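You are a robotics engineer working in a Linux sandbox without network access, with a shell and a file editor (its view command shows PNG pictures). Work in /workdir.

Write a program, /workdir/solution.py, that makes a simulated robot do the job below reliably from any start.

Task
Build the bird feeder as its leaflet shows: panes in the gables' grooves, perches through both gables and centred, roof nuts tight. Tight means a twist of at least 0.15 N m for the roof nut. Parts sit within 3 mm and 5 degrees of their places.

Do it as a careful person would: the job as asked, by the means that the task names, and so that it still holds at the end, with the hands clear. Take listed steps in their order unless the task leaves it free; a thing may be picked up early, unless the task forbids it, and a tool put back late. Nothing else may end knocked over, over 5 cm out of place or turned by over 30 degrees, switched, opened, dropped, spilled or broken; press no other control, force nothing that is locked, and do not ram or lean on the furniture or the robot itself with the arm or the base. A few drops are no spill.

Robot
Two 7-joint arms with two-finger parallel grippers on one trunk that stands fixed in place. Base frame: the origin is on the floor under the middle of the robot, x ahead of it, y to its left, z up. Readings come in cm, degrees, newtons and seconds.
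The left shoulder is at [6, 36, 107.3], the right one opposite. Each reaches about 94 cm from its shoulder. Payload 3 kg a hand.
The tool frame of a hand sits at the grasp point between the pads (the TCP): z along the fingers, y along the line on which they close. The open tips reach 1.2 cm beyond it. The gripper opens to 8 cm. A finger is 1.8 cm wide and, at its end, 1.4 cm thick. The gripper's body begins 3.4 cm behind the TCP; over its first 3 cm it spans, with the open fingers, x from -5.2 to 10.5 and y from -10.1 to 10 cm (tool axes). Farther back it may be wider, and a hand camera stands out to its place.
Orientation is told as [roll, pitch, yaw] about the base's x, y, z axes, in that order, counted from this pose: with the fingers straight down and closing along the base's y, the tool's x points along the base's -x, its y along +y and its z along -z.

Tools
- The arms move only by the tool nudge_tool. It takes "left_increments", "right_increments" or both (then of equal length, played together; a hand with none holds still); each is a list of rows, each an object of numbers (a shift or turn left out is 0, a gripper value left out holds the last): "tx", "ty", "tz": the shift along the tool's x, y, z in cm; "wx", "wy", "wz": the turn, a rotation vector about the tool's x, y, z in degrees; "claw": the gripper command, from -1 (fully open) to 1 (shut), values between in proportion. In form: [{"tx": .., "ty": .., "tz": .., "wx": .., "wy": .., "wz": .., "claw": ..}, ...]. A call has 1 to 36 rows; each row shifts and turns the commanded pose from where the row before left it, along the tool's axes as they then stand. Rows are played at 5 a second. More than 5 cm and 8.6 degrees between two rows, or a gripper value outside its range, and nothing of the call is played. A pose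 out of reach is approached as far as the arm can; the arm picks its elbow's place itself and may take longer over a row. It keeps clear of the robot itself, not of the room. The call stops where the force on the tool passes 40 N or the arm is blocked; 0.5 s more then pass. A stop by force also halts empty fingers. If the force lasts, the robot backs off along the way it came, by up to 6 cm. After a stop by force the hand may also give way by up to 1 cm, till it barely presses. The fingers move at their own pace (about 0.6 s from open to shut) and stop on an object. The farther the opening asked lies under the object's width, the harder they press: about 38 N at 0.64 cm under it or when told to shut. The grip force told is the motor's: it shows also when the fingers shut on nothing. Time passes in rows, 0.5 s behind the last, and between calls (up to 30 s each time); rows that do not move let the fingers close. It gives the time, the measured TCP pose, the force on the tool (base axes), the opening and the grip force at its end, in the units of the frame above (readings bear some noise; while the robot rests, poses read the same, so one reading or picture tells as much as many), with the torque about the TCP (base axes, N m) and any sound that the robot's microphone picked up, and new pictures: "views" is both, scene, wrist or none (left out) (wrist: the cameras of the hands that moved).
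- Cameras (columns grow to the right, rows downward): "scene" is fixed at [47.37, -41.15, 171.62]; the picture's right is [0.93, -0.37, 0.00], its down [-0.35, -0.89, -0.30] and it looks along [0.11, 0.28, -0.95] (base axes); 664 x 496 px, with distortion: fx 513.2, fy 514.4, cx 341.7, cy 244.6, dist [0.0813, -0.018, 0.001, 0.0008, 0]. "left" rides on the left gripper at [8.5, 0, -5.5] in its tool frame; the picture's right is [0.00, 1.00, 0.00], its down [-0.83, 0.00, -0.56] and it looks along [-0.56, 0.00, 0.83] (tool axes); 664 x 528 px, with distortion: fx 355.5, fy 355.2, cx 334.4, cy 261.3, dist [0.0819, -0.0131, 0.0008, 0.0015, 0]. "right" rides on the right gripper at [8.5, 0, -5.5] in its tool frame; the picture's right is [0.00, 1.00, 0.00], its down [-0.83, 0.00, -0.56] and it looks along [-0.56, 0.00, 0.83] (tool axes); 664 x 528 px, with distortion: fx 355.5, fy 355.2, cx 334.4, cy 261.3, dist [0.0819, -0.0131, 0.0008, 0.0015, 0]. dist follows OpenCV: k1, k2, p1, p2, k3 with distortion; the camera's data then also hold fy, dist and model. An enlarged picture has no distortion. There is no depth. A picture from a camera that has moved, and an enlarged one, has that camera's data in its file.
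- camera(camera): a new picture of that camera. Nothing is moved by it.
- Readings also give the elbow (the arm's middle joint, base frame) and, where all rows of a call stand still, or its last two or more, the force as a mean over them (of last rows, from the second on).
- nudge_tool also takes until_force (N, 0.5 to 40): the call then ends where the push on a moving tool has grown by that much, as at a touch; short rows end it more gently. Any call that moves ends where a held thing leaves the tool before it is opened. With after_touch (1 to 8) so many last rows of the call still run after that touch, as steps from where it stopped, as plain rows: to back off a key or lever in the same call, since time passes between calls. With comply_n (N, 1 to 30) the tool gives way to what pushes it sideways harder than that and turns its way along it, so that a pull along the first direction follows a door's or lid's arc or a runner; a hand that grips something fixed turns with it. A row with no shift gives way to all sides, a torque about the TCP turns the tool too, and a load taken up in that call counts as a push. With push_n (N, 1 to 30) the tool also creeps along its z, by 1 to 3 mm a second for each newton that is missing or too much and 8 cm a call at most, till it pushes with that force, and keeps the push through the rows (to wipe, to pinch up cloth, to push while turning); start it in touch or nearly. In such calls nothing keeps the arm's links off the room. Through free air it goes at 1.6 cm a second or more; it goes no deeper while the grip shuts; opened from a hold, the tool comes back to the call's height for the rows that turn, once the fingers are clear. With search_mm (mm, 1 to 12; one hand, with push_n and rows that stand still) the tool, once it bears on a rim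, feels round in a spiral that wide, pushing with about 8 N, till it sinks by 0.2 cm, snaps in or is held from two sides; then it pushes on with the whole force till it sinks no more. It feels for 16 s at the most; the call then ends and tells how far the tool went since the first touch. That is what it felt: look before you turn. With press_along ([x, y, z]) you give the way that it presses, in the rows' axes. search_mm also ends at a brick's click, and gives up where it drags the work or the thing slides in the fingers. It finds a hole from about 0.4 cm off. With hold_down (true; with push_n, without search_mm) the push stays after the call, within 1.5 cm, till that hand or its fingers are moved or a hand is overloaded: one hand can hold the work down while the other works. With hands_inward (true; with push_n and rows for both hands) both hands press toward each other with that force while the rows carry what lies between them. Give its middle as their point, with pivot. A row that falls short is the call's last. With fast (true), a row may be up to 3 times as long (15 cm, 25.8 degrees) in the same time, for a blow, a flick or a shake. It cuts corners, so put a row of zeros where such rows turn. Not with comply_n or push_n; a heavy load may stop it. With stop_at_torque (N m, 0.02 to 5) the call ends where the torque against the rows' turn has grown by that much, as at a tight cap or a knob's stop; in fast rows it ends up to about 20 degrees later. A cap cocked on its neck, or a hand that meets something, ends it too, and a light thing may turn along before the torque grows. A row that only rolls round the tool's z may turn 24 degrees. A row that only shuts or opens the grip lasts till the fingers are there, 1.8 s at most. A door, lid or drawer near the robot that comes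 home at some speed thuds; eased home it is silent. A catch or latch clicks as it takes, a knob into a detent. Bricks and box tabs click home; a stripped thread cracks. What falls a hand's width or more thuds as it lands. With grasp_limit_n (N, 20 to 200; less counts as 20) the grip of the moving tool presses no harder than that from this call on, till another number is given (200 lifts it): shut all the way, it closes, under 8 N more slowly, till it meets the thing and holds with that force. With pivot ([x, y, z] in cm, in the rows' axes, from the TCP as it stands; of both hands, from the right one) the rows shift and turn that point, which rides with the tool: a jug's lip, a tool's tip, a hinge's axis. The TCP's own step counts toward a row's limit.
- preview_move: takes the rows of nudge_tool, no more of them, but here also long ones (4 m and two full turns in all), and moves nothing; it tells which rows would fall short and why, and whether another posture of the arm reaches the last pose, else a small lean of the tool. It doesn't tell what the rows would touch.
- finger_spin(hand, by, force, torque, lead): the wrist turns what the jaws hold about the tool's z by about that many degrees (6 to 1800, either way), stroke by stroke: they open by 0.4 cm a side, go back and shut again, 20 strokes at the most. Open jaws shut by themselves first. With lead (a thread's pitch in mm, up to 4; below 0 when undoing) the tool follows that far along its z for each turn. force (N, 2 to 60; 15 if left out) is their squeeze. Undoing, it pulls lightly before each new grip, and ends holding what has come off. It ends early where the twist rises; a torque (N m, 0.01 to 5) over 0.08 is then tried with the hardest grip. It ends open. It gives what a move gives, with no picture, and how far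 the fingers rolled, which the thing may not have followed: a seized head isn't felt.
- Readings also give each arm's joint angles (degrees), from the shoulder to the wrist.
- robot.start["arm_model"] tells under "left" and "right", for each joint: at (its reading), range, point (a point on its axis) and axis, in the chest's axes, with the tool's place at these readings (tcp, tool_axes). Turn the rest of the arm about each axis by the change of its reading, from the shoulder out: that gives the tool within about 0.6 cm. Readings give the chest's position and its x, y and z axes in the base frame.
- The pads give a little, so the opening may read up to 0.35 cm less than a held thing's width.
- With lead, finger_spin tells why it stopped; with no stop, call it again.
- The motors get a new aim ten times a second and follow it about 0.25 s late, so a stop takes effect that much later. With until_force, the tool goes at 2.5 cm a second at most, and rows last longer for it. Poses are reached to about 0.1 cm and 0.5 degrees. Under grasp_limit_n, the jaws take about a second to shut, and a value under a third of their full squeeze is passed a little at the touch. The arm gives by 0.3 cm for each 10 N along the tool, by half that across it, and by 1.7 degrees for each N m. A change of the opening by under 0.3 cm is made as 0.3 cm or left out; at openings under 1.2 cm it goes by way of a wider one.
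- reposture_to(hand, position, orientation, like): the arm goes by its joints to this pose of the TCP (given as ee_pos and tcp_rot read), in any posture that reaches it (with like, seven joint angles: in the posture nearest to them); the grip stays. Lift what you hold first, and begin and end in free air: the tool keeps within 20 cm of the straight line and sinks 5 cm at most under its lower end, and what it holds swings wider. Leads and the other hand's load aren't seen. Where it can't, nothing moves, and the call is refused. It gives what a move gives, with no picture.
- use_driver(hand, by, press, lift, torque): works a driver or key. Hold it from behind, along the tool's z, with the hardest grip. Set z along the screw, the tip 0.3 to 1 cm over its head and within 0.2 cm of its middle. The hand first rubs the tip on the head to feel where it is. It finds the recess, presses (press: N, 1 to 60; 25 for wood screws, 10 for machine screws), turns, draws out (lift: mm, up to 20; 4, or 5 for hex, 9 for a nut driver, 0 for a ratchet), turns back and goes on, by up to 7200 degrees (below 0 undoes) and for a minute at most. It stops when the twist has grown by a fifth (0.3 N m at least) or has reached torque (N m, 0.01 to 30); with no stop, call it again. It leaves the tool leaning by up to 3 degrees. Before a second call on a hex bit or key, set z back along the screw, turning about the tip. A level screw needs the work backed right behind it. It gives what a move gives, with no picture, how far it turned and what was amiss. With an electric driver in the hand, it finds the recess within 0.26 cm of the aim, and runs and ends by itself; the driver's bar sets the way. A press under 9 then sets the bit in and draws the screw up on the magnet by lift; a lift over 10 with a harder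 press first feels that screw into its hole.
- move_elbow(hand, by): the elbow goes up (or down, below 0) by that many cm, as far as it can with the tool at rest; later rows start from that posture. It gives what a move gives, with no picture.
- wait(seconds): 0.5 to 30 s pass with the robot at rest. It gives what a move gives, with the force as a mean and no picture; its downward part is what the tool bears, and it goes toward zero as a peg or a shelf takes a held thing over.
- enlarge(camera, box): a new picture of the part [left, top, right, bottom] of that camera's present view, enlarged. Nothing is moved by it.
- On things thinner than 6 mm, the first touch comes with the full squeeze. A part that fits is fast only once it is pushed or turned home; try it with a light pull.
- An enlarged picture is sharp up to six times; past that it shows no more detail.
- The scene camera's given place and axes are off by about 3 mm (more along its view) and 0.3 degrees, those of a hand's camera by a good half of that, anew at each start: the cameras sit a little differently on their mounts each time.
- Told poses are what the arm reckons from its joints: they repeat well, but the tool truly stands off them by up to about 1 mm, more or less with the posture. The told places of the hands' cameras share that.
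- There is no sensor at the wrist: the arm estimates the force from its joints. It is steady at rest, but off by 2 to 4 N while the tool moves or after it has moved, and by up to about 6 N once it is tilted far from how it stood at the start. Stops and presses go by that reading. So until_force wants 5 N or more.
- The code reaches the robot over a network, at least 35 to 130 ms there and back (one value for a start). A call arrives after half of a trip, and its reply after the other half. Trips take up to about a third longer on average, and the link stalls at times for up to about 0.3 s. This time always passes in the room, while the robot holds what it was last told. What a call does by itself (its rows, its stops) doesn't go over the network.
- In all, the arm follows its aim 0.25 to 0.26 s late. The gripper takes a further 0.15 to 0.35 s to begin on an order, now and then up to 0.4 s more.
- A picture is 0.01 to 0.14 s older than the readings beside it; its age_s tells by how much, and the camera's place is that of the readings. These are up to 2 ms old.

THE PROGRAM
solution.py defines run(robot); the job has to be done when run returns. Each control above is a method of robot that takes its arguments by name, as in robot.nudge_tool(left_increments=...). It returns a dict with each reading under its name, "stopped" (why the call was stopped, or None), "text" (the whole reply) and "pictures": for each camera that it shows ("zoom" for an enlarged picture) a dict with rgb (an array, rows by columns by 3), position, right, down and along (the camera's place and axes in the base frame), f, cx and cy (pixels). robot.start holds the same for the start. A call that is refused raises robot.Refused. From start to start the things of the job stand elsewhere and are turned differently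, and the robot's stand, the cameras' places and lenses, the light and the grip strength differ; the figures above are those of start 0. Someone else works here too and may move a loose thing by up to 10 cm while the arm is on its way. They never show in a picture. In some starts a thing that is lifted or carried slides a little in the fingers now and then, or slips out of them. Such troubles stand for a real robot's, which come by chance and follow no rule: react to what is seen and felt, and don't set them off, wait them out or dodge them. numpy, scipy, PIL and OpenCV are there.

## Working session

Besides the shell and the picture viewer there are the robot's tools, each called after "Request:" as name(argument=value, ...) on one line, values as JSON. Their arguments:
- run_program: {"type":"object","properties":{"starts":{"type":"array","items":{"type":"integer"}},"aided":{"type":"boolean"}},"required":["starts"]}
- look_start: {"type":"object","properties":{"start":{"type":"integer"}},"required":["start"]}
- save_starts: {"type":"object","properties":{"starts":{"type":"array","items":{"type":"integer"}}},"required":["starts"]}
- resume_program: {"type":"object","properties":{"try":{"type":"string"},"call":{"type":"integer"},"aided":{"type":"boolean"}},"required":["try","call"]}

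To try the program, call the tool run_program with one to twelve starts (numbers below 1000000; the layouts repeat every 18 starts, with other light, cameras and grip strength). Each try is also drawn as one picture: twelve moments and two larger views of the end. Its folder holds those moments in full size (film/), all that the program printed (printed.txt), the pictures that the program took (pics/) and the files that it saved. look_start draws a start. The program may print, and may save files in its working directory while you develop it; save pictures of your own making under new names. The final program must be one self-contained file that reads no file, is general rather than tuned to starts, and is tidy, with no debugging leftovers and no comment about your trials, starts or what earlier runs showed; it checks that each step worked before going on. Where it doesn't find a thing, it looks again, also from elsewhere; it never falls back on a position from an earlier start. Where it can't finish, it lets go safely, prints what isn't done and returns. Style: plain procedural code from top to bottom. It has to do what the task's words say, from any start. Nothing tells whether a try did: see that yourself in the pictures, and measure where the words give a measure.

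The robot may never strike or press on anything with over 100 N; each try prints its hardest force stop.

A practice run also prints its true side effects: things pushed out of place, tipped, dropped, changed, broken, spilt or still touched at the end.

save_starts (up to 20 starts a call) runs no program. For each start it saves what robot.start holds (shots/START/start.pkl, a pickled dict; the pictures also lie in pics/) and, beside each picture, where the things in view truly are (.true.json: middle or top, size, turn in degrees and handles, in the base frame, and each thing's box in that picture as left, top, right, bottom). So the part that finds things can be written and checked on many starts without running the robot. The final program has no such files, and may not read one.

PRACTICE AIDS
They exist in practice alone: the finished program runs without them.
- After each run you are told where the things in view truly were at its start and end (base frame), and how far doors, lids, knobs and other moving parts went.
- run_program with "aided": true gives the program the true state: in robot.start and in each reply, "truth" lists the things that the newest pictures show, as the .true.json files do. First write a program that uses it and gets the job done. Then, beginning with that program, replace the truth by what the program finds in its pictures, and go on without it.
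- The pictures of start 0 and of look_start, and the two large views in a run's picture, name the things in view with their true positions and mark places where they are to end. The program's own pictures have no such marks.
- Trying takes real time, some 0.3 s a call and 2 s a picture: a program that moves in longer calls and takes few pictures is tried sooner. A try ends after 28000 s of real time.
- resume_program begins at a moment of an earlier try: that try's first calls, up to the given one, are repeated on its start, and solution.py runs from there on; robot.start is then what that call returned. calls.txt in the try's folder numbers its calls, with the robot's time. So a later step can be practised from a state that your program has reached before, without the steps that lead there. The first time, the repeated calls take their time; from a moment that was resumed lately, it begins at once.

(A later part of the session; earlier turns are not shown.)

```bash
cd /workdir && sed -n 1,480p p/40_job.py
```

```text
# ---------------------------------------------------------------- the parts, their grips and their seats

TRIES = 12
SLACK = 1.6             # how much wider than a part the jaws come to it
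TIGHT = 0.15            # N m
PITCH, STROKE = 0.1, 110
BAR_TOP = 15.6
THREAD_START, THREAD_LENGTH = 0.36, 1.35    # below a rod's tip: where a nut takes, and where the shank begins
ON_TABLE = (0.4, 0.4, 0.06, 0.1, 0.1, 2.5)
IN_HAND = [(0.3, 0.04, 0.3, 0.3, 3, 0.3), (0.6, 0.12, 0.6, 4, 8, 1.5)]
IN_SEAT = [(0.15, 0.05, 0.3, 1, 1, 0.5)]
IN_EARS = [(along, 0.05, 0.05, 0.1, 0.3, 0.3) for along in (0.08, 0.3, 0.8)]


def grips(width, places, leans=(0,), yaws=(0,)):
    """Grips as (the tool's pose in the part's frame, cost, width), from (x, z, cost), leans and yaws."""
    return [(frame((x, 0, z), (0, 0, yaw)) @ frame(turn=(0, lean, 0)) @ DOWN, cost + abs(lean) / 5, width)
            for x, z, cost in places for lean in leans for yaw in yaws]


def pinches(axis, width, xs, zs):
    """Places where a part may be pinched from any side, as (the axis along which the jaws shut, width, point)."""
    return [(axis, width, (x, 0, z)) for x in sorted({*xs, *np.negative(xs)}) for z in zs]


def seats(places, yaws=(0, 180)):
    return [[frame(place, (0, 0, yaw)) for yaw in yaws] for place in places]


# entry: how far before its seat a part first meets the feeder; short: how far before it the hand lets go;
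# sinks: how much lower it comes to rest; grips: those with which it can be brought to its seat
PARTS = {
    'floor': {'grips': grips(0.6, [(ROD_X, 14.3, 0)], (0, -15, 15), (90, 270)) + grips(0.6, [(ROD_X, 14.3, 1)], (0, -15, 15), (0, 180)),
              'pinches': []},
    'ramp': {'entry': ROD_TOP - 2, 'short': 6.8, 'grips': grips(3.4, [(-1.45, 1.4, 0), (-1.45, 1.65, 1)]),
             'pinches': pinches(1, 3.4, (0, 2.5, 4, 5.2), [0.6]) + pinches(2, 2, (0, 2.5, 5.2), [1]), 'seats': seats([(0, 0, 2)])},
    'fence': {'entry': 1.2, 'short': 0, 'grips': grips(0.6, [(0, 3.8, 0), (0, 2.8, -1)]),
              'pinches': pinches(2, 3.15, (0, 1.2, 2.4, 3.6, 4.6), [1.64]) + pinches(1, 0.6, (0, 2.4, 4.6), (0.9, 1.64, 2.4)),
              'seats': seats([(0, 4.6, 0.8), (0, -4.6, 0.8)])},
    'gable': {'entry': 1.1, 'short': 0,
              'grips': [grip for s, yaw in ((1, 0), (-1, 180)) for grip in
                        grips(1.2, [(-3.9 * s, 9.2, 0)], (0, -10, -20, -30, -40, -50), (yaw,))
                        + grips(1.2, [(3.9 * s, 9.2, 1)], (0, 10, 20, 30, 40, 50), (yaw,))],
              'pinches': pinches(2, 3.4, [6.45], [2.9]) + pinches(1, 1.2, [6.2], [2.9]) + pinches(1, 1.2, [4], (6.5, 9))
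              + pinches(1, 1.2, (0, 2.5), (1.2, 10)),
              'seats': seats([(6.8, 0, 0.9)], (90,)) + seats([(-6.8, 0, 0.9)], (-90,))},
    'pane': {'entry': 7.6, 'short': 0, 'grips': grips(0.3, [(0, 6.4, 0)], (0, -10, 10, 20)),
             'pinches': pinches(2, 7, (0, 0.9, 1.8, 2.7, 3.6, 4.5, 5.5), [3.5]) + pinches(1, 0.3, (0, 2.8, 5.6), (0.9, 3.5, 6.1)),
             'seats': seats([(0, 2.6, 4.38), (0, -2.6, 4.38)])},
    'perch': {'entry': 16.9, 'short': 2.6, 'sinks': 0.08, 'grips': grips(0.9, [(8.3, 0, 0), (8.3, 0.82, 1)], yaws=(0, 180)),
              'pinches': pinches(1, 0.9, (0, 2, 4, 6, 8.3), [0]),
              'seats': [[frame((0, 6.4 * s, 3.78), (-roll * s, 0, 0)) @ HALF_TURN for roll in (4, 8, 14)] for s in (1, -1)]},
    'roof': {'entry': 3.8, 'short': 0, 'grips': grips(1.8, [(0, 5.3, 0)]),
             'pinches': pinches(1, 1.8, (0, 3, 6, 8.5), [4.6]), 'seats': seats([(0, 0, 9.6)])},
    'bar': {'entry': ROD_TOP - 14.8, 'short': 0, 'grips': grips(1.6, [(0, 1.38, 0)]),
            'pinches': pinches(1, 1.6, (0, 3, 4.7), [0.4]) + pinches(2, 0.8, (3, 4.7), [0.4]) + pinches(0, 2.8, [0], [2.4]),
            'seats': seats([(0, 0, 14.8)])},
    'nut': {'entry': 0, 'short': 0, 'sinks': ROD_TOP - BAR_TOP, 'grips': grips(2.2, [(0, 1.9, 0)]),
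            'pinches': pinches(1, 2.2, [0], [1.25]), 'seats': seats([(ROD_X, 0, ROD_TOP), (-ROD_X, 0, ROD_TOP)], (STROKE / 2,))},
}
STEPS = ['ramp', 'fence 1', 'fence 2', 'gable 1', 'gable 2', 'pane 1', 'pane 2', 'perch 1', 'perch 2', 'roof', 'bar',
         'nut 1', 'nut 2']
LAST_CHECKS = ['nut 1', 'perch 1', 'perch 2']      # tightening the other nut may have disturbed these
SMALL = ['bar', 'nut 1', 'nut 2']


def part_of(name):
    return PARTS[kind_of(name)]


def feeder():
    return ['floor'] + list(riders('floor'))


def finished_feeder(site):
    """The poses of all parts of a feeder that stands at this site."""
    places = {f'{kind} {i}': seat[0] for kind, part in PARTS.items() for i, seat in enumerate(part.get('seats', ()), 7)}
    return {'floor 7': site, **{name: site @ seat for name, seat in places.items()}}


# ---------------------------------------------------------------- finding

def first_places():
    """The parts that come in the rack and on the rest, each with its holder and its pose there."""
    places = {name: ('rack', frame((x, 0, 0.68 if 'gable' in name else 0.6), (0, 0, 90))) for name, x in RACK_SLOTS.items()}
    return {**places, 'perch 1': ('rest', frame((0, 2.1, 1.61))), 'perch 2': ('rest', frame((0, -2.1, 1.61)))}


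def riders(holder):
    """The parts that stand in or on a thing, with their poses in its frame."""
    stored = {name: place for name, (other, place) in STORED.items() if other == holder}
    return {**SEATED, **stored} if holder == 'floor' else stored


def lose(name):
    """Notes that a thing is to be looked for, first of all near its last place."""
    LOST[name] = middle_of(name, WORLD[name])[:3, 3]
    STORED.pop(name, None)


def groups():
    """What is to be seen on the table: each group maps names to poses in a frame on the table top."""
    names = ['rack', 'rest', 'floor'] + sorted(STEPS, key=lambda name: name != 'roof')
    away = list(SEATED) + list(STORED) + [name for name, _ in HELD.values()]
    return [{name: frame((0, 0, 0.45 * (kind_of(name) == 'perch'))), **riders(name)} for name in names if name not in away]


def overview(places):
    """Pictures of the table from high above, one for each (hand, x, y)."""
    pictures = []
    for hand, x, y in places:
        if abs(reading(OTHER[hand], 'ee_pos')[1] - y) < 38:
            park(OTHER[hand])
        travel(hand, frame((x, y, 114), (0, 12, 0)) @ DOWN, opening=8, exactly=False)
        raise_elbow(hand)
        pictures.append(dict(with_colours(snapshot(hand)), place=(hand, x, y)))
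        if (hand, x, y) in BEFORE:
            pictures[-1]['changed'] = changes(pictures[-1], BEFORE[hand, x, y])
    return pictures


def try_pose(group, pose, pictures):
    """Fits a group near a pose; gives the share of its edges that was found and the poses of all things."""
    start = {**WORLD, **{name: pose @ place for name, place in group.items()}}
    poses, found, _ = fit(pictures, [(list(group), frame(pose[:3, 3]), (0.5, 0.5, 0.03, 0.05, 0.05, 3))], start)
    return np.mean(sorted(found.values())[-6:]), poses


def still_there(group, pictures):
    """Whether the pictures show a group where it was last seen; its poses are brought up to date."""
    name = next(iter(group))
    if name not in WORLD or name in LOST:
        return False
    share, poses = try_pose(group, at_rest(name, WORLD[name]) @ inv(group[name]), pictures)
    if share > 0.52:
        WORLD.update(poses)
    return share > 0.52


def close_views(name, pose):
    """Pictures of a part's surroundings from its left, from the front and from its right."""
    middle, pictures = middle_of(name, pose)[:3, 3], []
    around = middle + block(-1, 1, -1, 1, -0.3, 0.3) * (2 + np.ptp(shape_of(name)['corners'], axis=0).max() / 2)
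    for bearing in (100, 180, 260):
        view = viewpoint((*middle[:2], max(middle[2], TABLE + 2)), bearing, 60, 33)
        hand = nearest_hand(view[None])
        park(OTHER[hand])
        travel(hand, within_reach(hand, view), opening=8, exactly=False)
        pictures.append(with_colours(snapshot(hand, around)))
    return pictures


def find_tumbled(name, pictures, guesses):
    """Looks for a part that may lie any way up, and then at the likeliest places from close by."""
    places, centre, visited = changed_places(name, pictures), frame(shape_of(name)['middle']), []
    if name in LOST:
        below = frame((*LOST[name][:2], TABLE + 4))[:3, 3] + RANDOM.normal(size=(len(places) // 2 + 50, 3)) * 2.5
        places = np.vstack([places, below])
    guesses = guesses + (improved(name, pictures, any_way_up(name, places)) if len(places) else [])
    for pose, share in ranked_fits(name, pictures, guesses):
        middle = middle_of(name, pose)[:3, 3]
        if share > 0.4 and len(visited) < 3 and all(np.linalg.norm(middle - other) > 3 for other in visited):
            visited.append(middle)
            views, near = close_views(name, pose), middle + RANDOM.normal(size=(500, 3)) * 0.7
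            pose, _ = ranked_fits(name, views, [pose] + improved(name, views, any_way_up(name, near)))[0]
            flips = pose @ centre @ frame(turn=180 * np.eye(4, 3, -1)) @ inv(centre)
            pose, share = ranked_fits(name, views, [flip for flip in flips if kind_of(name) != 'fence' or flip[2, 2] > -0.5])[0]
            if share > 0.62:
                bodies = [([name], middle_of(name, pose), (0.05, 0.05, 0.05, 0.5, 0.5, 0.5))]
                bodies += [([holder, *riders(holder)], WORLD[holder], np.divide(ON_TABLE, 2)) for holder in ('floor', 'rack') if holder in WORLD]
                poses = fit(views, bodies, {**WORLD, name: pose})[0]
                return {**poses, name: at_rest(name, poses[name])}
    return None


def find(group, pictures):
    """Looks for a group all over the table and notes its poses; tells whether it was found."""
    last = {name: WORLD.pop(name) for name in group if name in WORLD}
    name, results = next(iter(group)), []
    for colour, pose in likely_poses(group, pictures):
        pose = pose @ HALF_TURN if name == 'floor' and pose[0, 0] < 0 else pose
        if colour > 0.25 and all(apart(pose, other)[0] > 1.5 for other in WORLD.values()):
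            share, poses = try_pose(group, pose, pictures)
            results += [(share * (0.5 + colour), poses)] * int(share > 0.6)
    result = max(results, key=lambda entry: entry[0])[1] if results else None
    if BEFORE and len(group) == 1 and kind_of(name) in PARTS:
        along = [pose @ frame((x, 0, 0)) for pose in last.values() for x in (0, -1, 1, -2, 2, -3, 3)]
        result = find_tumbled(name, pictures, [poses[name] for _, poses in results] + along)
    WORLD.update(result or last)
    return result is not None


OVERVIEWS = [[('left', 60, 8), ('right', 60, -36)], [('right', 64, -16)], [('left', 52, -4), ('right', 66, -46)]]


def survey():
    """Checks that everything lies where it was last seen, and looks for what does not."""
    missing, seen = [group for group in groups() if not HELD or 'floor' in group], []
    for places in OVERVIEWS:
        if missing:
            pictures = overview(places)
            seen += pictures
            if 'top' not in STATE:
                map_table(pictures)
            missing = [group for group in missing if not still_there(group, pictures)]
            missing = [group for group in missing if not find(group, pictures)]
            missing = [group for group in missing if list(group) not in (['rack'], ['rest'])]
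    if missing:
        raise Trouble('not found: ' + ', '.join(next(iter(group)) for group in missing))
    if not HELD:
        LOST.clear()
        BEFORE.clear()
        BEFORE.update({picture['place']: picture for picture in seen})
        map_clutter(seen)


def refine(hand, names):
    """Corrects the pose of a group of things from a new picture; tells whether it is still there."""
    poses, found, _ = fit([snapshot(hand, corners_of(names), (0.02, 0.04))], [(names, frame(WORLD[names[0]][:3, 3]), ON_TABLE)])
    if max(found.values()) > 0.5:
        WORLD.update(poses)
    return max(found.values()) > 0.5


def calibrate(hand):
    """Finds how the hand's camera sits on its mount by looking at the floor with the wrist turned four ways."""
    park(OTHER[hand])
    centre, pictures = WORLD['floor'][:3, 3], []
    bearing = posture(hand, raised(WORLD['floor'], 20) @ DOWN)[1]
    for twist, aside in ((85, 3), (-5, -3), (-95, 3), (-185, -3)):
        pose = frame(centre + (0, 0, 20.5), (0, 0, bearing + SIDE[hand] * twist)) @ frame((-2, aside, 0)) @ DOWN
        travel(hand, within_reach(hand, pose), opening=8)
        pictures.append(dict(snapshot(hand, corners_of(['floor'])), station=hand))
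    poses, found, offsets = fit(pictures, [(feeder(), WORLD['floor'], (0.5, 0.5, 0.04, 0.08, 0.08, 3))],
                                reaches=(0.7, 0.5, 0.35, 0.25, 0.18, 0.12, 0.08, 0.08))
    if found['floor'] < 0.6:
        raise Trouble('the floor is not where it was put')
    WORLD.update(poses)
    MOUNT[hand] = offsets[hand]


# ---------------------------------------------------------------- planning

def turns_of(name):
    """The turns about the vertical that leave a thing as it is."""
    return frame(turn=np.outer({'gable': [0], 'nut': range(0, 360, 20)}.get(kind_of(name), [0, 180]), (0, 0, 1)))


def can_be_had(name, options, most=np.inf):
    """Those ways to take a part that a hand reaches and has room for, cheapest first; only one of each family.

    A way has the tool's pose in the part's frame when it comes ('take') and once the jaws are shut ('grip').
    """
    poses = WORLD[name] @ np.array([option['take'] for option in options] + [frame()])
    everything, others = obstacles(), obstacles([name])
    points = everything[np.linalg.norm(everything - WORLD[name][:3, 3], axis=1) < 30]
    failed = sum(3 * (np.linalg.norm((poses - pose)[:, :3, 1:] * (3, 3, 1), axis=(1, 2)) < 1.5) for pose in MISSED.get(name, ()))
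    costs = {hand: strain(hand, poses) + np.abs(poses[:, 1, 3] - 36 * SIDE[hand]) / 40 + failed for hand in HANDS}
    cheapest = np.minimum(*costs.values())[:-1] + [option['cost'] for option in options]
    ways, families = [], set()
    for i in np.argsort(cheapest)[:np.isfinite(cheapest).sum()]:
        option, family = options[i], options[i].get('family', i)
        if family not in families and len(families) < most and over_table(poses[i], option['opening']):
            room = clearance(poses[i], option['opening'], points, 12 * option['up'])
            caught = np.all(np.abs(carry(inv(poses[i]), others) + (0, 0, 1.1)) < (0.9, option['opening'] / 2, 2.3), axis=1)
            if room > 0.12 and not caught.any():
                families.add(family)
                ways += [dict(option, hand=hand, cost=option['cost'] + cost[i] + 6 * max(0.7 - room, 0))
                         for hand, cost in costs.items() if cost[i] < np.inf and arm_room(hand, poses[i], everything) > 0]
    return sorted(ways, key=lambda way: way['cost'])


def upward(pose):
    """The steepest way in which the jaws can leave a pose without moving across their gap."""
    return unit((0, 0, 1) - pose[2, 1] * pose[:3, 1])


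def usual_ways(name):
    """Ways to take a part with one of its own grips. At the edge of reach the jaws may come a little tilted."""
    tilts = (0,) if kind_of(name) in ('floor', 'nut') else (0, -2.5, 2.5, -5, 5) + (-7.5, 7.5) * (name not in STORED)
    return can_be_had(name, [{'take': turn @ frame(turn=(tilt, 0, 0)) @ grip, 'grip': grip, 'cost': cost + 2 * abs(tilt),
                              'width': width, 'opening': width + SLACK + 2 * abs(np.radians(tilt)) * grip[2, 3],
                              'up': upward(WORLD[name] @ turn @ grip)}
                             for grip, cost, width in part_of(name)['grips'] for turn in turns_of(name) for tilt in tilts
                             if (WORLD[name] @ turn @ grip)[2, 2] < -0.4])


def around(axis, point, step):
    """Poses of the tool at a point that shut along an axis, from all sides and with the camera either way."""
    jaws = frame(point, [(0, 0, 90), (0, 0, 0), (90, 0, 0)][axis])
    return [jaws @ frame(turn=(0, angle, 0)) @ turn for angle in range(0, 360, step) for turn in (frame(), HALF_TURN)]


def other_ways(name):
    """Ways to pinch a part however it lies. Jaws that come askew turn it as they shut, unless they hold it by its rim."""
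    options, spins = [], turns_of(name)[:9] if kind_of(name) == 'nut' else [frame()]
    skews = [(0, 0)] + [(tilt, 0) for tilt in (-8, 8, -16, 16, -24, 24)] + [(0, yaw) for yaw in (-12, 12, -25, 25)]
    for (axis, width, point), (s, spin), (tilt, yaw) in itertools.product(part_of(name)['pinches'], enumerate(spins), skews):
        skew, slant, by_rim = frame(turn=(tilt, 0, yaw)), np.radians(abs(tilt + yaw)), width > 2.5 and tilt != 0
        opening = 1.2 + (width if by_rim else width / np.cos(slant) + 1.8 * np.tan(slant))
        depths = [(frame((0, 0, reach - 1.2 + by_rim * width / 2 * np.sin(slant))), 2 * (1.2 - reach))
                  for reach in (1.2, 0.6, 0.36, 0.22, 0.1) if reach + by_rim * width * np.sin(slant) < 2]
        for side, jaws in enumerate(around(axis, point, 15)) if opening < 8.3 else ():
            pose = WORLD[name] @ spin @ jaws @ skew
            if pose[2, 2] < -0.45 and abs(pose[2, 1]) < 0.65:
                cost = abs(point[0]) / 5 + (abs(tilt) + abs(yaw) / 2) / 4 + 8 * (1 + pose[2, 2])
                options += [{'take': spin @ jaws @ skew @ depth, 'grip': jaws @ skew @ depth if by_rim else jaws @ depth,
                             'cost': cost + shallow, 'width': width, 'opening': min(opening, 8), 'up': upward(pose),
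                             'family': (axis, s, side), 'pinch': True} for depth, shallow in depths]
    return can_be_had(name, options, 24)


def plan(name, ways, goals, approach=(0, 0, 12), short=0):
    """The best of the ways to take a thing for bringing it to one of the goal poses, or None if there is none."""
    options, points, rooms, best = [], obstacles([name]), {}, {'cost': np.inf}
    for way in ways:
        ends = shifted(np.array(goals), short * unit(np.array(approach))) @ way['grip']
        costs = strain(way['hand'], ends) + strain(way['hand'], shifted(ends, approach) if approach[2] < 1 else ends)
        options += [dict(way, cost=way['cost'] + costs[j], goal=j, end=ends[j])
                    for j in np.nonzero((costs < np.inf) & over_table(ends, way['width'] + SLACK))[0]]
    for option in sorted(options, key=lambda option: option['cost']):
        if option['cost'] < best['cost']:
            key = option['end'].tobytes()
            rooms[key] = rooms.get(key) or clearance(option['end'], min(option['width'] + SLACK, 8), points, approach)
            option['cost'] += 6 * max(0.7 - rooms[key], 0) if rooms[key] > 0.12 else np.inf
            best = min(best, option, key=lambda option: option['cost'])
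    return best if best['cost'] < np.inf else None


def room_map(points):
    """For each cell of the table the distance to the nearest of the points, seen from above."""
    free = np.ones(GRID.shape[:2], np.uint8)
    cells = np.clip(np.rint((points[:, :2] - GRID[0, 0, :2]) / CELL).astype(int), 0, np.array(free.shape) - 1)
    free[tuple(cells.T)] = 0
    return cv2.distanceTransform(cv2.erode(free, np.ones((2, 2))), cv2.DIST_L2, 5) * CELL


def least(room, poses, points):
    """The least value of a map of the table under the points, for each of many poses."""
    return lookup(room, ((carry(poses, points)[..., :2] - GRID[0, 0, :2]) / CELL)[..., ::-1]).min(axis=-1)


def patch(x0, x1, y0, y1, z=0.0):
    return np.array([(x, y, z) for x in np.linspace(x0, x1, int(x1 - x0) + 2) for y in np.linspace(y0, y1, int(y1 - y0) + 2)])


def in_the_way(name, sites):
    return least(room_map(carry(WORLD[name], shape_of(name)['cloud'])), sites, patch(-8.5, 8.5, -5.7, 5.7)) < 1.2


def choose_site():
    """Where to build: pointing at the robot, so that the perches go in from the front, and in both arms' reach."""
    cells = GRID[::2, ::2][STATE['rim'][::2, ::2] > 8]
    sites = np.concatenate([frame(cells, (0, 0, yaw)) for yaw in (0, -8, 8, -16, 16)])
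    sites = sites[least(STATE['rim'], sites, patch(-8.5, 8.5, -5.7, 5.7)) > 1.2]
    points = obstacles(['floor', 'ramp'] + SMALL)
    fixed = room_map(points)
    room = np.minimum(least(fixed, sites, patch(-9.5, 9.5, -7.5, 7.5)), least(fixed, sites, patch(-28, -9, -8, 8)) + 2)
    tall = room_map(points[points[:, 2] > TABLE + 7.7])
    room = np.minimum(room, least(tall, sites, patch(-3.5, 3.5, -15, 15)) + 0.5)
    cost = np.where(room > 0.7, np.maximum(4 - room, 0) ** 2, np.inf) + np.abs(np.degrees(sites[:, 1, 0])) / 6
    for hand in HANDS:
        for place in ((6.8, 3.9 * SIDE[hand], 10), (0, -4.6 * SIDE[hand], 5), (4.4, 0, 18)):
            cost += np.maximum(posture(hand, sites @ frame(place) @ DOWN)[0] - 67.5, 0) ** 2
    for name in SMALL + ['ramp']:
        cost[in_the_way(name, sites)] += (6 if name == 'ramp' else 1) if usual_ways(name) or other_ways(name) else np.inf
    if not np.isfinite(cost).any():
        raise Trouble('there is no room to build')
    return sites[np.argmin(cost)]


def fit_for_later(name, pose, site, margin=0.0):
    """Whether a small part that lies at this pose is out of the way and can be taken once the feeder stands."""
    local = carry(inv(site) @ pose, shape_of(name)['cloud'])
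    if pose[2, 2] < 0.9 or np.any((np.abs(local[:, 1]) < 8.6 + margin) & (local[:, 0] < 10.6 + margin)
                                  & ((local[:, 0] > -10.6 - margin) | (local[:, 2] > 2.2))):
        return False
    later = {other: place for other, place in WORLD.items() if other in SMALL + ['rack', 'rest'] and other != name}
    points = obstacles(poses={**later, **finished_feeder(site)})
    grip, _, width = part_of(name)['grips'][0]
    return any(strain(hand, take) < 6 - 5 * margin and arm_room(hand, take, points) > 0.5 + margin
               and clearance(take, width + SLACK, points) > 0.6 + margin for take in pose @ turns_of(name) @ grip for hand in HANDS)


def free_spots(name, site):
    """Free places for a small part outside the floor's site, the roomiest near by first."""
    cells = GRID[::2, ::2][STATE['rim'][::2, ::2] > 1.5]
    yaws = (0,) if kind_of(name) == 'nut' else (0, 45, 90, 135)
    spots = np.concatenate([frame(cells, (0, 0, yaw)) for yaw in yaws])
    size = np.abs(shape_of(name)['corners']).max(axis=0)
    points = np.vstack([obstacles([name]), carry(site, patch(-9.5, 9.5, -7.5, 7.5))])
    room = np.minimum(least(room_map(points), spots, patch(-size[0], size[0], -size[1], size[1])),
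                      least(STATE['rim'], spots, patch(-size[0], size[0], -size[1], size[1])))
    cost = np.maximum(3.5 - room, 0) ** 2 + np.linalg.norm(spots[:, :3, 3] - site[:3, 3], axis=1) / 12
    return spots[[i for i in np.argsort(cost) if room[i] > 1.0]]


# ---------------------------------------------------------------- taking and putting down

def holding(hand):
    return GAPS[hand][0] < reading(hand, 'finger_gap') < GAPS[hand][1]


def shut_on(hand, width, pinch=False):
    """Shuts the jaws; tells whether they hold something of about that width."""
    set_opening(hand, 0)
    GAPS[hand] = (max(width - 0.25 - 0.7 * pinch, 0.43 * width), min(width + 0.25 + 0.9 * pinch, 1.4 * width))
    return holding(hand)


def expect_held(hand):
    if not holding(hand):
        raise Trouble(f'the {kind_of(HELD[hand][0])} is not in the hand')


def take(name, choice):
    """Looks at the thing from close above, grips it and lifts it a little."""
    hand, up = choice['hand'], choice['up']
    park(OTHER[hand])
    travel(hand, within_reach(hand, shifted(WORLD[name] @ choice['take'], 7 * up)), opening=choice['opening'])
    if not refine(hand, feeder() if name == 'floor' else [name]):
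        lose(name)
        raise Trouble(f'the {kind_of(name)} is not where it was')
    goal = WORLD[name] @ choice['take']
    MISSED.setdefault(name, []).append(goal)
    if not (glide(hand, shifted(goal, 2.4 * up)) or play(hand, [shifted(goal, d * up) for d in np.linspace(2.2, 0, 10)], until_force=9)):
        settle(hand, goal, 0.4 * up, 0.08)
    elif apart(tool(hand), goal)[0] > 0.3:
        glide(hand, within_reach(hand, shifted(goal, 7 * up)))
        raise Trouble(f'the hand met something on its way to the {kind_of(name)}')
    shut_on(hand, choice['width'], 'pinch' in choice)
    HELD[hand], STATE['taken from'] = (name, inv(choice['grip'])), WORLD[name]
    STORED.pop(name, None)
    expect_held(hand)
    MISSED[name].pop()
    glide(hand, within_reach(hand, shifted(tool(hand), 3 * up)), 0.6)
    expect_held(hand)


def let_go(hand, slack=SLACK):
    set_opening(hand, min(reading(hand, 'finger_gap') + 0.1 + slack, 8))
    HELD.pop(hand, None)


def finish_errand():
    """Does with the held thing what it was taken for."""
    while HELD:
        action, hand, goal = STATE['errand']
        park(OTHER[hand])
        action(hand, goal)


def put_down(hand, pose):
    """Sets what the hand holds down on the table and withdraws."""
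    name, grip = HELD[hand]
    goal = pose @ inv(grip)
    travel(hand, raised(goal, 2))
    play(hand, list(frame(np.outer(np.arange(1.8, -0.15, -0.15), (0, 0, 1))) @ goal), until_force=7)
    let_go(hand)
    WORLD[name] = pose
    glide(hand, within_reach(hand, raised(goal, 7)))
    if pose[2, 2] < 0.99 or not refine(hand, [name]):
        lose(name)
        raise Trouble(f'the {kind_of(name)} does not stand where it was put')


def move_aside(name, site, for_good):
    """Stands a small part out of the way, if possible for good: until its own step. Tells whether it did.

    A nut that has tumbled is let go at a slant from which it falls upright, or first laid on its side.
    """
    ways, pitches = usual_ways(name) + other_ways(name), [0]
    if kind_of(name) == 'nut' and WORLD[name][2, 2] < 0.9:
        pitches = [15, -15] if WORLD[name][2, 2] > -0.5 else [90, -90, 105, -105]
    spots = free_spots(name, site) if ways else []
    for lasting in (True, False)[name == 'ramp':2 - for_good]:
        tried = []
        for spot in spots:
            if len(tried) < 150 and all(max(apart(spot, other)) > 1.9 for other in tried):
```

```bash
cd /workdir && sed -n 481,940p p/40_job.py
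```

```text
                tried.append(spot)
                goals = [spot @ turn @ frame(turn=(0, pitch, 0)) for turn in turns_of(name) for pitch in pitches]
                goals = [raised(goal, -lowest(name, goal)) for goal in goals]
                choice = (not lasting or fit_for_later(name, spot, site, 0.4)) and plan(name, ways, goals)
                if choice:
                    STATE['errand'] = put_down, choice['hand'], goals[choice['goal']]
                    take(name, choice)
                    finish_errand()
                    return True
    return False


def ways_out(name):
    """Shifts over the table that would give a part more room and bring it within reach, the best first."""
    pose, shape, points = WORLD[name], shape_of(name), obstacles([name])
    middle, cloud = middle_of(name, pose), carry(pose, shape['cloud'])
    room, near = np.minimum(room_map(points), STATE['rim'] + 1), points[np.linalg.norm(points - middle[:3, 3], axis=1) < 24]

    def gain(shift):
        stretch = min(posture(hand, shifted(middle, shift) @ DOWN)[0] for hand in HANDS)
        spare = lookup(room, ((cloud[:, :2] + shift[:2] - GRID[0, 0, :2]) / CELL)[:, ::-1])
        return np.minimum(spare, 4).mean() - max(stretch - 66, 0) / 5 - np.linalg.norm(shift) / 50

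    def sunk(shift):
        local = carry(inv(shifted(pose, shift)), near)
        return np.sum((local @ shape['hull'][:, :3].T + shape['hull'][:, 3]).max(axis=1) < -0.15)

    shifts, now, stuck = [], gain(np.zeros(3)), sunk(np.zeros(3))
    for direction in frame(turn=np.outer(range(0, 360, 10), (0, 0, 1)))[:, :3, 0]:
        for shift in np.outer(np.arange(0.5, 14, 0.5), direction):
            if sunk(shift) > stuck + 4 or least(STATE['rim'], shifted(middle, shift), np.zeros((1, 3))) < 3.5:
                break
            shifts += [shift] * int(gain(shift) > now + 0.15)
    return sorted(shifts, key=gain, reverse=True)


def drag(name):
    """Draws a part that is hemmed in toward more room, with the fingertips pressed on it; tells whether it did."""
    cloud, points = carry(WORLD[name], shape_of(name)['cloud']), obstacles([name])
    near, starts = points[np.linalg.norm(points - cloud.mean(axis=0), axis=1) < 30], []
    for x, hand, lean, yaw in itertools.product((0, -2.5, 2.5), HANDS, (0, 15, 30, 45), range(0, 360, 30)):
        spot = cloud.mean(axis=0) + x * WORLD[name][:3, 0]
        top = max(cloud, key=lambda point: point[2] - 3 * np.linalg.norm(point[:2] - spot[:2]))
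        outward = np.cross((0, 0, -1), unit((top - shoulder(hand)) * (1, 1, 0)))
        start = frame(top, lean * outward) @ frame(turn=(0, 0, yaw)) @ DOWN @ frame((0, 0, -1.2 - lean / 60))
        cost = strain(hand, start) + abs(x) + lean / 10
        if cost < 15 and clearance(start, 0, near) > 0.3 and arm_room(hand, start, points) > 0:
            starts.append((cost, hand, start))
    for shift, (_, hand, start) in itertools.product(ways_out(name)[:80:2], sorted(starts, key=lambda entry: entry[0])[:30]):
        end = shifted(start, shift)
        if strain(hand, end) < 8 and clearance(end, 0, near, -shift) > 0.3 and arm_room(hand, end, points) > 0:
            park(OTHER[hand])
            travel(hand, within_reach(hand, raised(start, 3)), opening=0)
            play(hand, [raised(start, height) for height in np.arange(2.8, -1, -0.2)], until_force=6)
            glide(hand, shifted(tool(hand), shift), 0.4, push_n=7, press_along=list(-start[2, :3]))
            glide(hand, within_reach(hand, raised(tool(hand), 6)))
            WORLD[name] = shifted(WORLD[name], shift)
            lose(name)
            return True
    return False


def set_up_floor():
    """Clears the building site and stands the floor on it."""
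    site = choose_site()
    for name in SMALL + ['ramp']:
        if in_the_way(name, site) and not move_aside(name, site, False):
            raise Trouble(f'there is no place for the {kind_of(name)}')
    choice = plan('floor', usual_ways('floor'), [site, site @ HALF_TURN])
    if not choice:
        raise Trouble('the floor is out of reach')
    if apart(WORLD['floor'], site)[0] > 1.5 or abs(wrap(2 * yaw_of(inv(site) @ WORLD['floor']))) > 10:
        STATE['errand'] = put_down, choice['hand'], site @ HALF_TURN if choice['goal'] else site
        take('floor', choice)
        finish_errand()
    if WORLD['floor'][0, 0] < 0:
        WORLD['floor'] = WORLD['floor'] @ HALF_TURN


# ---------------------------------------------------------------- assembling

def side_view(hand, names, steep=False):
    """A picture of the things by a hand that stands off to its own side of the feeder."""
    points = corners_of(names)
    bearing, elevation, distance = (120, 55, 48) if steep else (95, 30, 42)
    pose = viewpoint((points.min(axis=0) + points.max(axis=0)) / 2, SIDE[hand] * bearing, elevation, distance)
    if apart(tool(hand), pose)[0] > 4:
        travel(hand, pose, opening=8, exactly=False)
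    return snapshot(hand, points)


def measure(hand):
    """Measures the held part and the feeder against each other."""
    name = HELD[hand][0]
    pictures = [snapshot(hand, corners_of([name] + feeder()), (0.02, 0.04))]
    for steep in (True, False) if kind_of(name) in ('perch', 'roof') else (False,):
        pictures.append(side_view(OTHER[hand], [name] + feeder(), steep))
    poses, found, _ = surest_fit(pictures, name, tool(hand), IN_HAND, (feeder(), WORLD['floor'], ON_TABLE))
    if min(found[name], found['floor']) < 0.45:
        raise Trouble(f'the {kind_of(name)} and the feeder are not where they should be')
    WORLD.update(poses)
    HELD[hand] = name, inv(tool(hand)) @ poses[name]


def way_out(name):
    """The direction in which a part leaves its seat."""
    return -WORLD['floor'][:3, 0] if kind_of(name) == 'perch' else np.array([0, 0, 1.0])


def before_seat(hand, seat, distance):
    """The tool's pose that holds its part at this distance before the seat."""
    name, grip = HELD[hand]
    return shifted(WORLD['floor'] @ seat, distance * way_out(name)) @ inv(grip)


def line_up(hand, seat):
    name = HELD[hand][0]
    hover = part_of(name)['entry'] + 0.7
    travel(hand, before_seat(hand, seat, hover + 0.5))
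    for _ in range(3):
        measure(hand)
        distance, angle = apart(tool(hand), before_seat(hand, seat, hover + 0.5))
        if distance < 0.3 and angle < 1.5:
            break
        settle(hand, before_seat(hand, seat, hover + 0.5), 0.4 * way_out(name))
    settle(hand, before_seat(hand, seat, hover - 0.3), 0.4 * way_out(name))


def slide_home(hand, seat):
    """Slides the part in until it bears; gives the distance that is left."""
    name = HELD[hand][0]
    entry, short = part_of(name)['entry'], part_of(name)['short']
    step = entry - THREAD_LENGTH if kind_of(name) in ('ramp', 'roof', 'bar') else np.inf
    left, end, poses = entry + 0.4, short or -0.25, []
    while left > end:
        circle = np.zeros(3)
        if abs(left - step) < 0.16:     # small circles ease the holes over the step below the rods' threads
            left, angle = left - 0.006, 0.7 * len(poses)
            circle = (0.09 + 0.03 * np.sin(angle / 2.5)) * np.array([np.cos(angle), np.sin(angle), 0])
        else:
            left -= 0.14 if left > entry - 1.4 or left < end + 0.9 else 0.45
        poses.append(shifted(before_seat(hand, seat, max(left, end)), circle))
    play(hand, poses, until_force=8)
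    return (tool(hand)[:3, 3] - before_seat(hand, seat, short)[:3, 3]) @ way_out(name)


def off_seat(name):
    """How far a part lies off its seat, in the seat's axes, as both hands' cameras see it from the sides."""
    pictures = [side_view(hand, feeder()) for hand in sorted(HANDS, key=lambda h: reading(h, 'ee_pos')[2])]
    others = [other for other in feeder() if other != name]
    WORLD.update(fit(pictures, [(feeder(), WORLD['floor'], (0.5, 0.5, 0.06, 0.1, 0.1, 6))])[0])
    spreads = IN_EARS if kind_of(name) == 'perch' else IN_SEAT
    poses, found, _ = surest_fit(pictures, name, WORLD[name], spreads, (others, WORLD['floor'], np.divide(ON_TABLE, 4)))
    if min(found[name], found['floor']) < 0.35:
        raise Trouble(f'the {kind_of(name)} is not seen in its seat')
    return inv(poses['floor'] @ SEATED[name]) @ poses[name]


def centre_perch(name, sticks_out):
    """Takes a perch that lies in both gables by its near end and slides it to the middle."""
    out = way_out(name)
    goal = WORLD['floor'] @ frame(SEATED[name][:3, 3] - (9.4, 0, 0), (0, -48, 0)) @ DOWN @ HALF_TURN
    start, hand = shifted(goal, sticks_out * out), nearest_hand(goal[None])
    park(OTHER[hand])
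    travel(hand, shifted(start, 5 * out), opening=0.9 + SLACK)
    glide(hand, start, 0.8, until_force=9)
    if shut_on(hand, 0.9):
        glide(hand, shifted(tool(hand), -sticks_out * out), 0.3, until_force=12)
    let_go(hand)
    glide(hand, shifted(goal, 6 * out))


def roll(hand, angle, step=22, **options):
    """Turns the hand about its fingers, clockwise as seen from above; tells whether it was stopped."""
    count = int(abs(angle) / step) + 1
    rows = [{'wz': float(angle / count)}] * count
    return bool(call('nudge_tool', **{f'{hand}_increments': rows}, **options)['stopped'])


def grip_anew(hand, pose):
    """Opens the fingers a little, turns back to the pose and shuts them on the nut again."""
    HELD.pop(hand, None)
    set_opening(hand, 3)
    roll(hand, wrap(lean_and_yaw(tool(hand))[1] - lean_and_yaw(pose)[1]))
    play(hand, [pose] * 2)
    if not shut_on(hand, 2.2):
        raise Trouble('the nut is not on its rod')


def upright(pose):
    return frame(pose[:3, 3], (0, 0, lean_and_yaw(pose)[1])) @ DOWN


def screw_on(hand, seat):
    """Runs the nut down most of its thread in strokes that keep the fingers off the hanger's loop."""
    play(hand, [before_seat(hand, seat, -depth) for depth in np.arange(0.28, 0.56, 0.04)], until_force=5)
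    top = upright(before_seat(hand, seat, -THREAD_START))
    for stroke in range(19):
        if stroke:
            grip_anew(hand, raised(top, -PITCH * stroke * STROKE / 360))
        roll(hand, STROKE, stop_at_torque=0.45)


def dragged(hand, name):
    """Whether the nut in the fingers has taken the feeder round with it."""
    poses, _, _ = fit([snapshot(hand, corners_of(feeder()), (0.02, 0.04))], [(feeder(), WORLD[name], (0.1, 0.1, 0.04, 0.1, 0.1, 10))])
    turned = yaw_of(inv(WORLD['floor']) @ poses['floor']) < -4
    if turned:
        WORLD.update(poses)
    return turned


def tighten(name):
    """Turns a nut until trial twists keep meeting the tight torque, or it drags the feeder, which takes more."""
    grip, _, width = PARTS['nut']['grips'][0]
    hand = nearest_hand(WORLD[name] @ grip @ frame(turn=[(0, 0, 0), (0, 0, STROKE)]))
    park(OTHER[hand])
    travel(hand, raised(WORLD[name] @ grip, 5), opening=width + SLACK)
    if not refine(hand, feeder()):
        raise Trouble('the feeder is not where it was')
    pose, met, tight = upright(WORLD[name] @ grip), [], False
    if glide(hand, pose, 0.8, until_force=9):
        raise Trouble('the hand met something on its way to the nut')
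    while not tight and len(met) < 20:
        grip_anew(hand, pose)
        met.append(roll(hand, 10, 8, stop_at_torque=TIGHT + 0.02))
        tight = dragged(hand, name)
        for _ in range(1 if met[-1] else 6):
            if not tight:
                roll(hand, 16, 9, stop_at_torque=0.45)
                tight = dragged(hand, name)
        tight = tight or sum(met[-5:]) > 3
    let_go(hand)
    glide(hand, raised(tool(hand), 5), 1.5)
    if not tight:
        raise Trouble('the nut does not get tight')


def insert(hand, seat):
    """Brings the held part into its seat and lets go of it."""
    name = HELD[hand][0]
    part = part_of(name)
    for _ in range(4):
        line_up(hand, seat)
        left = slide_home(hand, seat)
        expect_held(hand)
        if left < 0.17:
            break
        glide(hand, before_seat(hand, seat, part['entry'] + 1.2), 0.8)
    else:
        raise Trouble(f'the {kind_of(name)} does not go in')
    if kind_of(name) == 'nut':
        screw_on(hand, seat)
    let_go(hand)
    SEATED[name] = raised(seat, -part.get('sinks', 0))
    WORLD[name] = WORLD['floor'] @ SEATED[name]
    if kind_of(name) == 'perch':
        glide(hand, shifted(tool(hand), 3 * way_out(name)), 0.8)
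        centre_perch(name, part['short'])
    else:
        glide(hand, within_reach(hand, raised(tool(hand), max(TABLE + 21 - reading(hand, 'ee_pos')[2], 4))), 1.5)


def plan_seat(name, ways):
    """The best of the ways to take a part for one of its free seats, with that seat; or None."""
    part = part_of(name)
    free = [seat for variants in part['seats'] for seat in variants
            if all(apart(seat, other)[0] > 2 or kind_of(taken) != kind_of(name) for taken, other in SEATED.items())]
    choice = plan(name, ways, [WORLD['floor'] @ seat for seat in free], way_out(name) * max(part['entry'], 12), part['short'])
    return choice and dict(choice, seat=free[choice['goal']])


def next_grip(giver):
    """How the other hand is to take the held part over: with a grip for its seat, or else by one of its ends."""
    name, held = HELD[giver][0], inv(HELD[giver][1])
    fingers, body = carry(held, hand_points(reading(giver, 'finger_gap'), 1)), shape_of(name)['cloud']

    def possible(options):
        ways = []
        for turn, grip, cost, width in options:
            pose, opening = turn @ grip, width + SLACK
            if abs(pose[:3, 2] @ held[:3, 2]) < 0.65 and clearance(pose, opening, body, -8 * pose[:3, 2]) > 0.3:
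                room = clearance(pose, opening, fingers, -12 * pose[:3, 2])
                ways += [{'hand': OTHER[giver], 'take': pose, 'grip': grip, 'width': width, 'cost': cost + 4 * (3 - room)}] * int(room > 1.5)
        return ways

    ends = [(frame(), jaws, abs(point[2] - shape_of(name)['middle'][2]), width) for axis, width, point in part_of(name)['pinches']
            for jaws in around(axis, point, 90) if axis == 1 and jaws[0, 2] * point[0] < -4]
    choice = plan_seat(name, possible([(turn, *grip) for grip in part_of(name)['grips'] for turn in turns_of(name)]))
    choice = choice or min(possible(ends), key=lambda way: way['cost'], default=None)
    if not choice:
        raise Trouble(f'the {kind_of(name)} cannot be handed over')
    return choice


def meeting(giver, take):
    """The pose of a part, low over a free stretch of the table, at which both hands are at ease with it."""
    name = HELD[giver][0]
    tools = {giver: inv(HELD[giver][1]), OTHER[giver]: take}
    between = Rotation.align_vectors([(0, 1, 0)], [tools['right'][:3, 2] - tools['left'][:3, 2]])[0].as_rotvec(degrees=True)
    turns = np.array([frame(turn=(roll, 0, yaw)) @ frame(turn=(0, pitch, 0)) for roll in (0, -15, 15) for yaw in (0, -25, 25)
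                      for pitch in range(0, 360, 15)]) @ frame(turn=between) @ frame(-shape_of(name)['middle'])
    cells = GRID[::6, ::6][STATE['rim'][::6, ::6] > 9]
    poses = (frame(cells + (0, 0, 24))[:, None] @ turns).reshape(-1, 4, 4)
    points = obstacles([name])
    cost = np.repeat(np.maximum(12 - least(room_map(points[points[:, 2] > TABLE + 3.5]), frame(cells), np.zeros((1, 3))), 0), len(turns)) / 2
    for hand, grip in tools.items():
        fingers = (poses @ grip)[:, :3, 2]
        cost += strain(hand, poses @ grip) + strain(hand, poses @ grip @ frame((0, 0, -12)))
        cost += 20 * np.maximum(fingers[:, 2] + 0.7, 0) + 20 * np.maximum(fingers[:, 0], 0) + np.abs(poses[:, 1, 3]) / 15
    pose = poses[np.argmin(cost)]
    stands = [(hand, pose @ grip @ frame((0, 0, -back))) for hand, grip in tools.items() for back in (0, 6, 12)]
    return raised(pose, 2 + max(height_needed(hand, [stand]) - stand[2, 3] for hand, stand in stands))


def look_at_held(hand):
    """Finds how a part that was pinched hangs in the fingers; gives by how much that differs from the thought."""
    name, thought = HELD[hand]
    pictures = [with_colours(snapshot(h, corners_of([name]) + RANDOM.normal(size=(len(corners_of([name])), 3)))) for h in HANDS]
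    guesses = tool(hand) @ frame(*RANDOM.normal(size=(2, 3000, 3)) * np.array([[(0.5, 0.2, 0.4)], [(8, 20, 6)]])) @ thought
    WORLD.pop(name)
    WORLD[name], share = ranked_fits(name, pictures, [tool(hand) @ thought] + improved(name, pictures, guesses))[0]
    if share < 0.5:
        raise Trouble(f'the {kind_of(name)} is not seen in the hand')
    HELD[hand] = name, inv(tool(hand)) @ WORLD[name]
    return apart(inv(thought), inv(HELD[hand][1]))


def hand_over(giver, _):
    """Passes the held part to the other hand in the air."""
    name, taker, choice = HELD[giver][0], OTHER[giver], next_grip(giver)
    travel(giver, meeting(giver, choice['take']) @ inv(HELD[giver][1]))
    travel(taker, WORLD[name] @ choice['take'] @ frame((0, 0, -12)), opening=choice['width'] + SLACK)
    expect_held(giver)
    distance, angle = look_at_held(giver)
    if distance > 0.7 or angle > 8:
        raise Trouble(f'the {kind_of(name)} hangs askew in the fingers')
    goal = WORLD[name] @ choice['take']
    stopped = glide(taker, goal @ frame((0, 0, -3.5))) or glide(taker, goal, 0.5, until_force=9)
    if stopped or apart(tool(taker), goal)[0] > 0.35 or not shut_on(taker, choice['width']):
        set_opening(taker, choice['width'] + SLACK)
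        glide(taker, goal @ frame((0, 0, -12)))
        raise Trouble(f'the {taker} hand did not get hold of the {kind_of(name)}')
    let_go(giver)
    HELD[taker] = name, inv(choice['grip'])
    STATE['errand'] = (insert, taker, choice['seat']) if 'seat' in choice else (hand_over, taker, None)
    glide(giver, tool(giver) @ frame((0, 0, -12)))
    expect_held(taker)


def fetch(name):
    """Takes a part and brings it to a free seat; one that lies badly is first freed, set up or passed between the hands."""
    choice = plan_seat(name, usual_ways(name))
    if not choice and name in SMALL + ['ramp'] and move_aside(name, WORLD['floor'], False):
        raise Trouble(f'the {kind_of(name)} had to be set up first')
    if not choice:
        ways = other_ways(name) if kind_of(name) != 'nut' else []
        choice = plan_seat(name, [way for way in ways if way['cost'] < ways[0]['cost'] + 3]) or next(iter(ways), None)
        if (not ways or ways[0]['cost'] > 9) and drag(name):
            raise Trouble(f'the {kind_of(name)} had to be drawn out first')
    if not choice:
        raise Trouble(f'the {kind_of(name)} cannot be taken from where it lies')
    STATE['errand'] = (insert, choice['hand'], choice['seat']) if 'seat' in choice else (hand_over, choice['hand'], None)
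    take(name, choice)
    finish_errand()


def check_seat(name):
    """Looks whether a part sits in its place; a perch that does not is centred, another part is to be taken out."""
    offset = off_seat(name)
    distance, angle = apart(frame(), offset)
    if distance < (0.17 if kind_of(name) == 'perch' else 0.25) and (angle < 4 or kind_of(name) in ('perch', 'nut')):
        return
    if kind_of(name) == 'perch':
        centre_perch(name, offset[0, 3])
    elif kind_of(name) != 'nut':
        STORED[name] = 'floor', SEATED.pop(name) @ offset
    raise Trouble(f'the {kind_of(name)} is {distance * 10:.0f} mm and {angle:.0f} degrees off its place')


def install(name):
    if name not in SEATED:
        for small in SMALL if 'ramp' in SEATED else ():
            if small not in feeder() + [name] and not fit_for_later(small, WORLD[small], WORLD['floor']):
                move_aside(small, WORLD['floor'], True)
        fetch(name)
    if kind_of(name) == 'nut':
        tighten(name)
    check_seat(name)


def recover():
    """Opens the hands that hold nothing, or nothing any more."""
    for hand in HANDS:
        if hand in HELD and not holding(hand):
            name = HELD.pop(hand)[0]
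            lose(name)
            WORLD[name] = STATE['taken from']
        if hand not in HELD and reading(hand, 'finger_gap') < 7:
            set_opening(hand, min(reading(hand, 'finger_gap') + 1.2, 8))


def do(step, *arguments):
    """Does a step after a look over the table; after trouble it looks again and tries once more."""
    for tries_left in range(TRIES - 1, -1, -1):
        try:
            survey()
            finish_errand()
            return step(*arguments)
        except (Trouble, STATE['robot'].Refused) as trouble:
            print(f'{trouble}' + '; trying again' * bool(tries_left))
            recover()
    raise Trouble('giving up')


def calibrate_both():
    for hand in HANDS:
        calibrate(hand)


def withdraw():
    """Puts down what is still in a hand, in its holder or on a free spot, and takes both hands away."""
    for hand, (name, grip) in list(HELD.items()):
        holder, place = first_places().get(name, ('floor', None))
        slots = [] if place is None else list(WORLD[holder] @ place @ turns_of(name))
        spots = [frame(spot[:3, 3], (0, 0, yaw)) @ DOWN @ grip for spot in free_spots(name, WORLD['floor'])[:40] for yaw in (0, 90, 180, 270)]
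        way = {'hand': hand, 'grip': inv(grip), 'width': reading(hand, 'finger_gap'), 'cost': 0}
        for goals in filter(None, (slots, [raised(spot, 0.3 - lowest(name, spot)) for spot in spots])):
            choice = hand in HELD and plan(name, [way], goals)
            with contextlib.suppress(Trouble, STATE['robot'].Refused):
                if choice:
                    put_down(hand, goals[choice['goal']])
    for hand in HANDS:
        with contextlib.suppress(Trouble, STATE['robot'].Refused):
            park(hand)


def assemble(steps):
    for index, name in enumerate(steps):
        try:
            do(install, name)
        except Trouble:
            return steps[index:]
    return []


def run(robot):
    STATE.update(robot=robot, reading=dict(robot.start))
    STATE['clutter'] = np.array([(x, y, 91) for x in range(46, 92, 2) for y in range(-70, 30, 2)])
    STORED.update(first_places())
    try:
        do(set_up_floor)
        do(calibrate_both)
        left_over = assemble(STEPS + LAST_CHECKS)
    except Trouble:
        left_over = STEPS
    withdraw()
    print('Not done: ' + ', '.join(left_over) if left_over else 'The feeder is built.')
```

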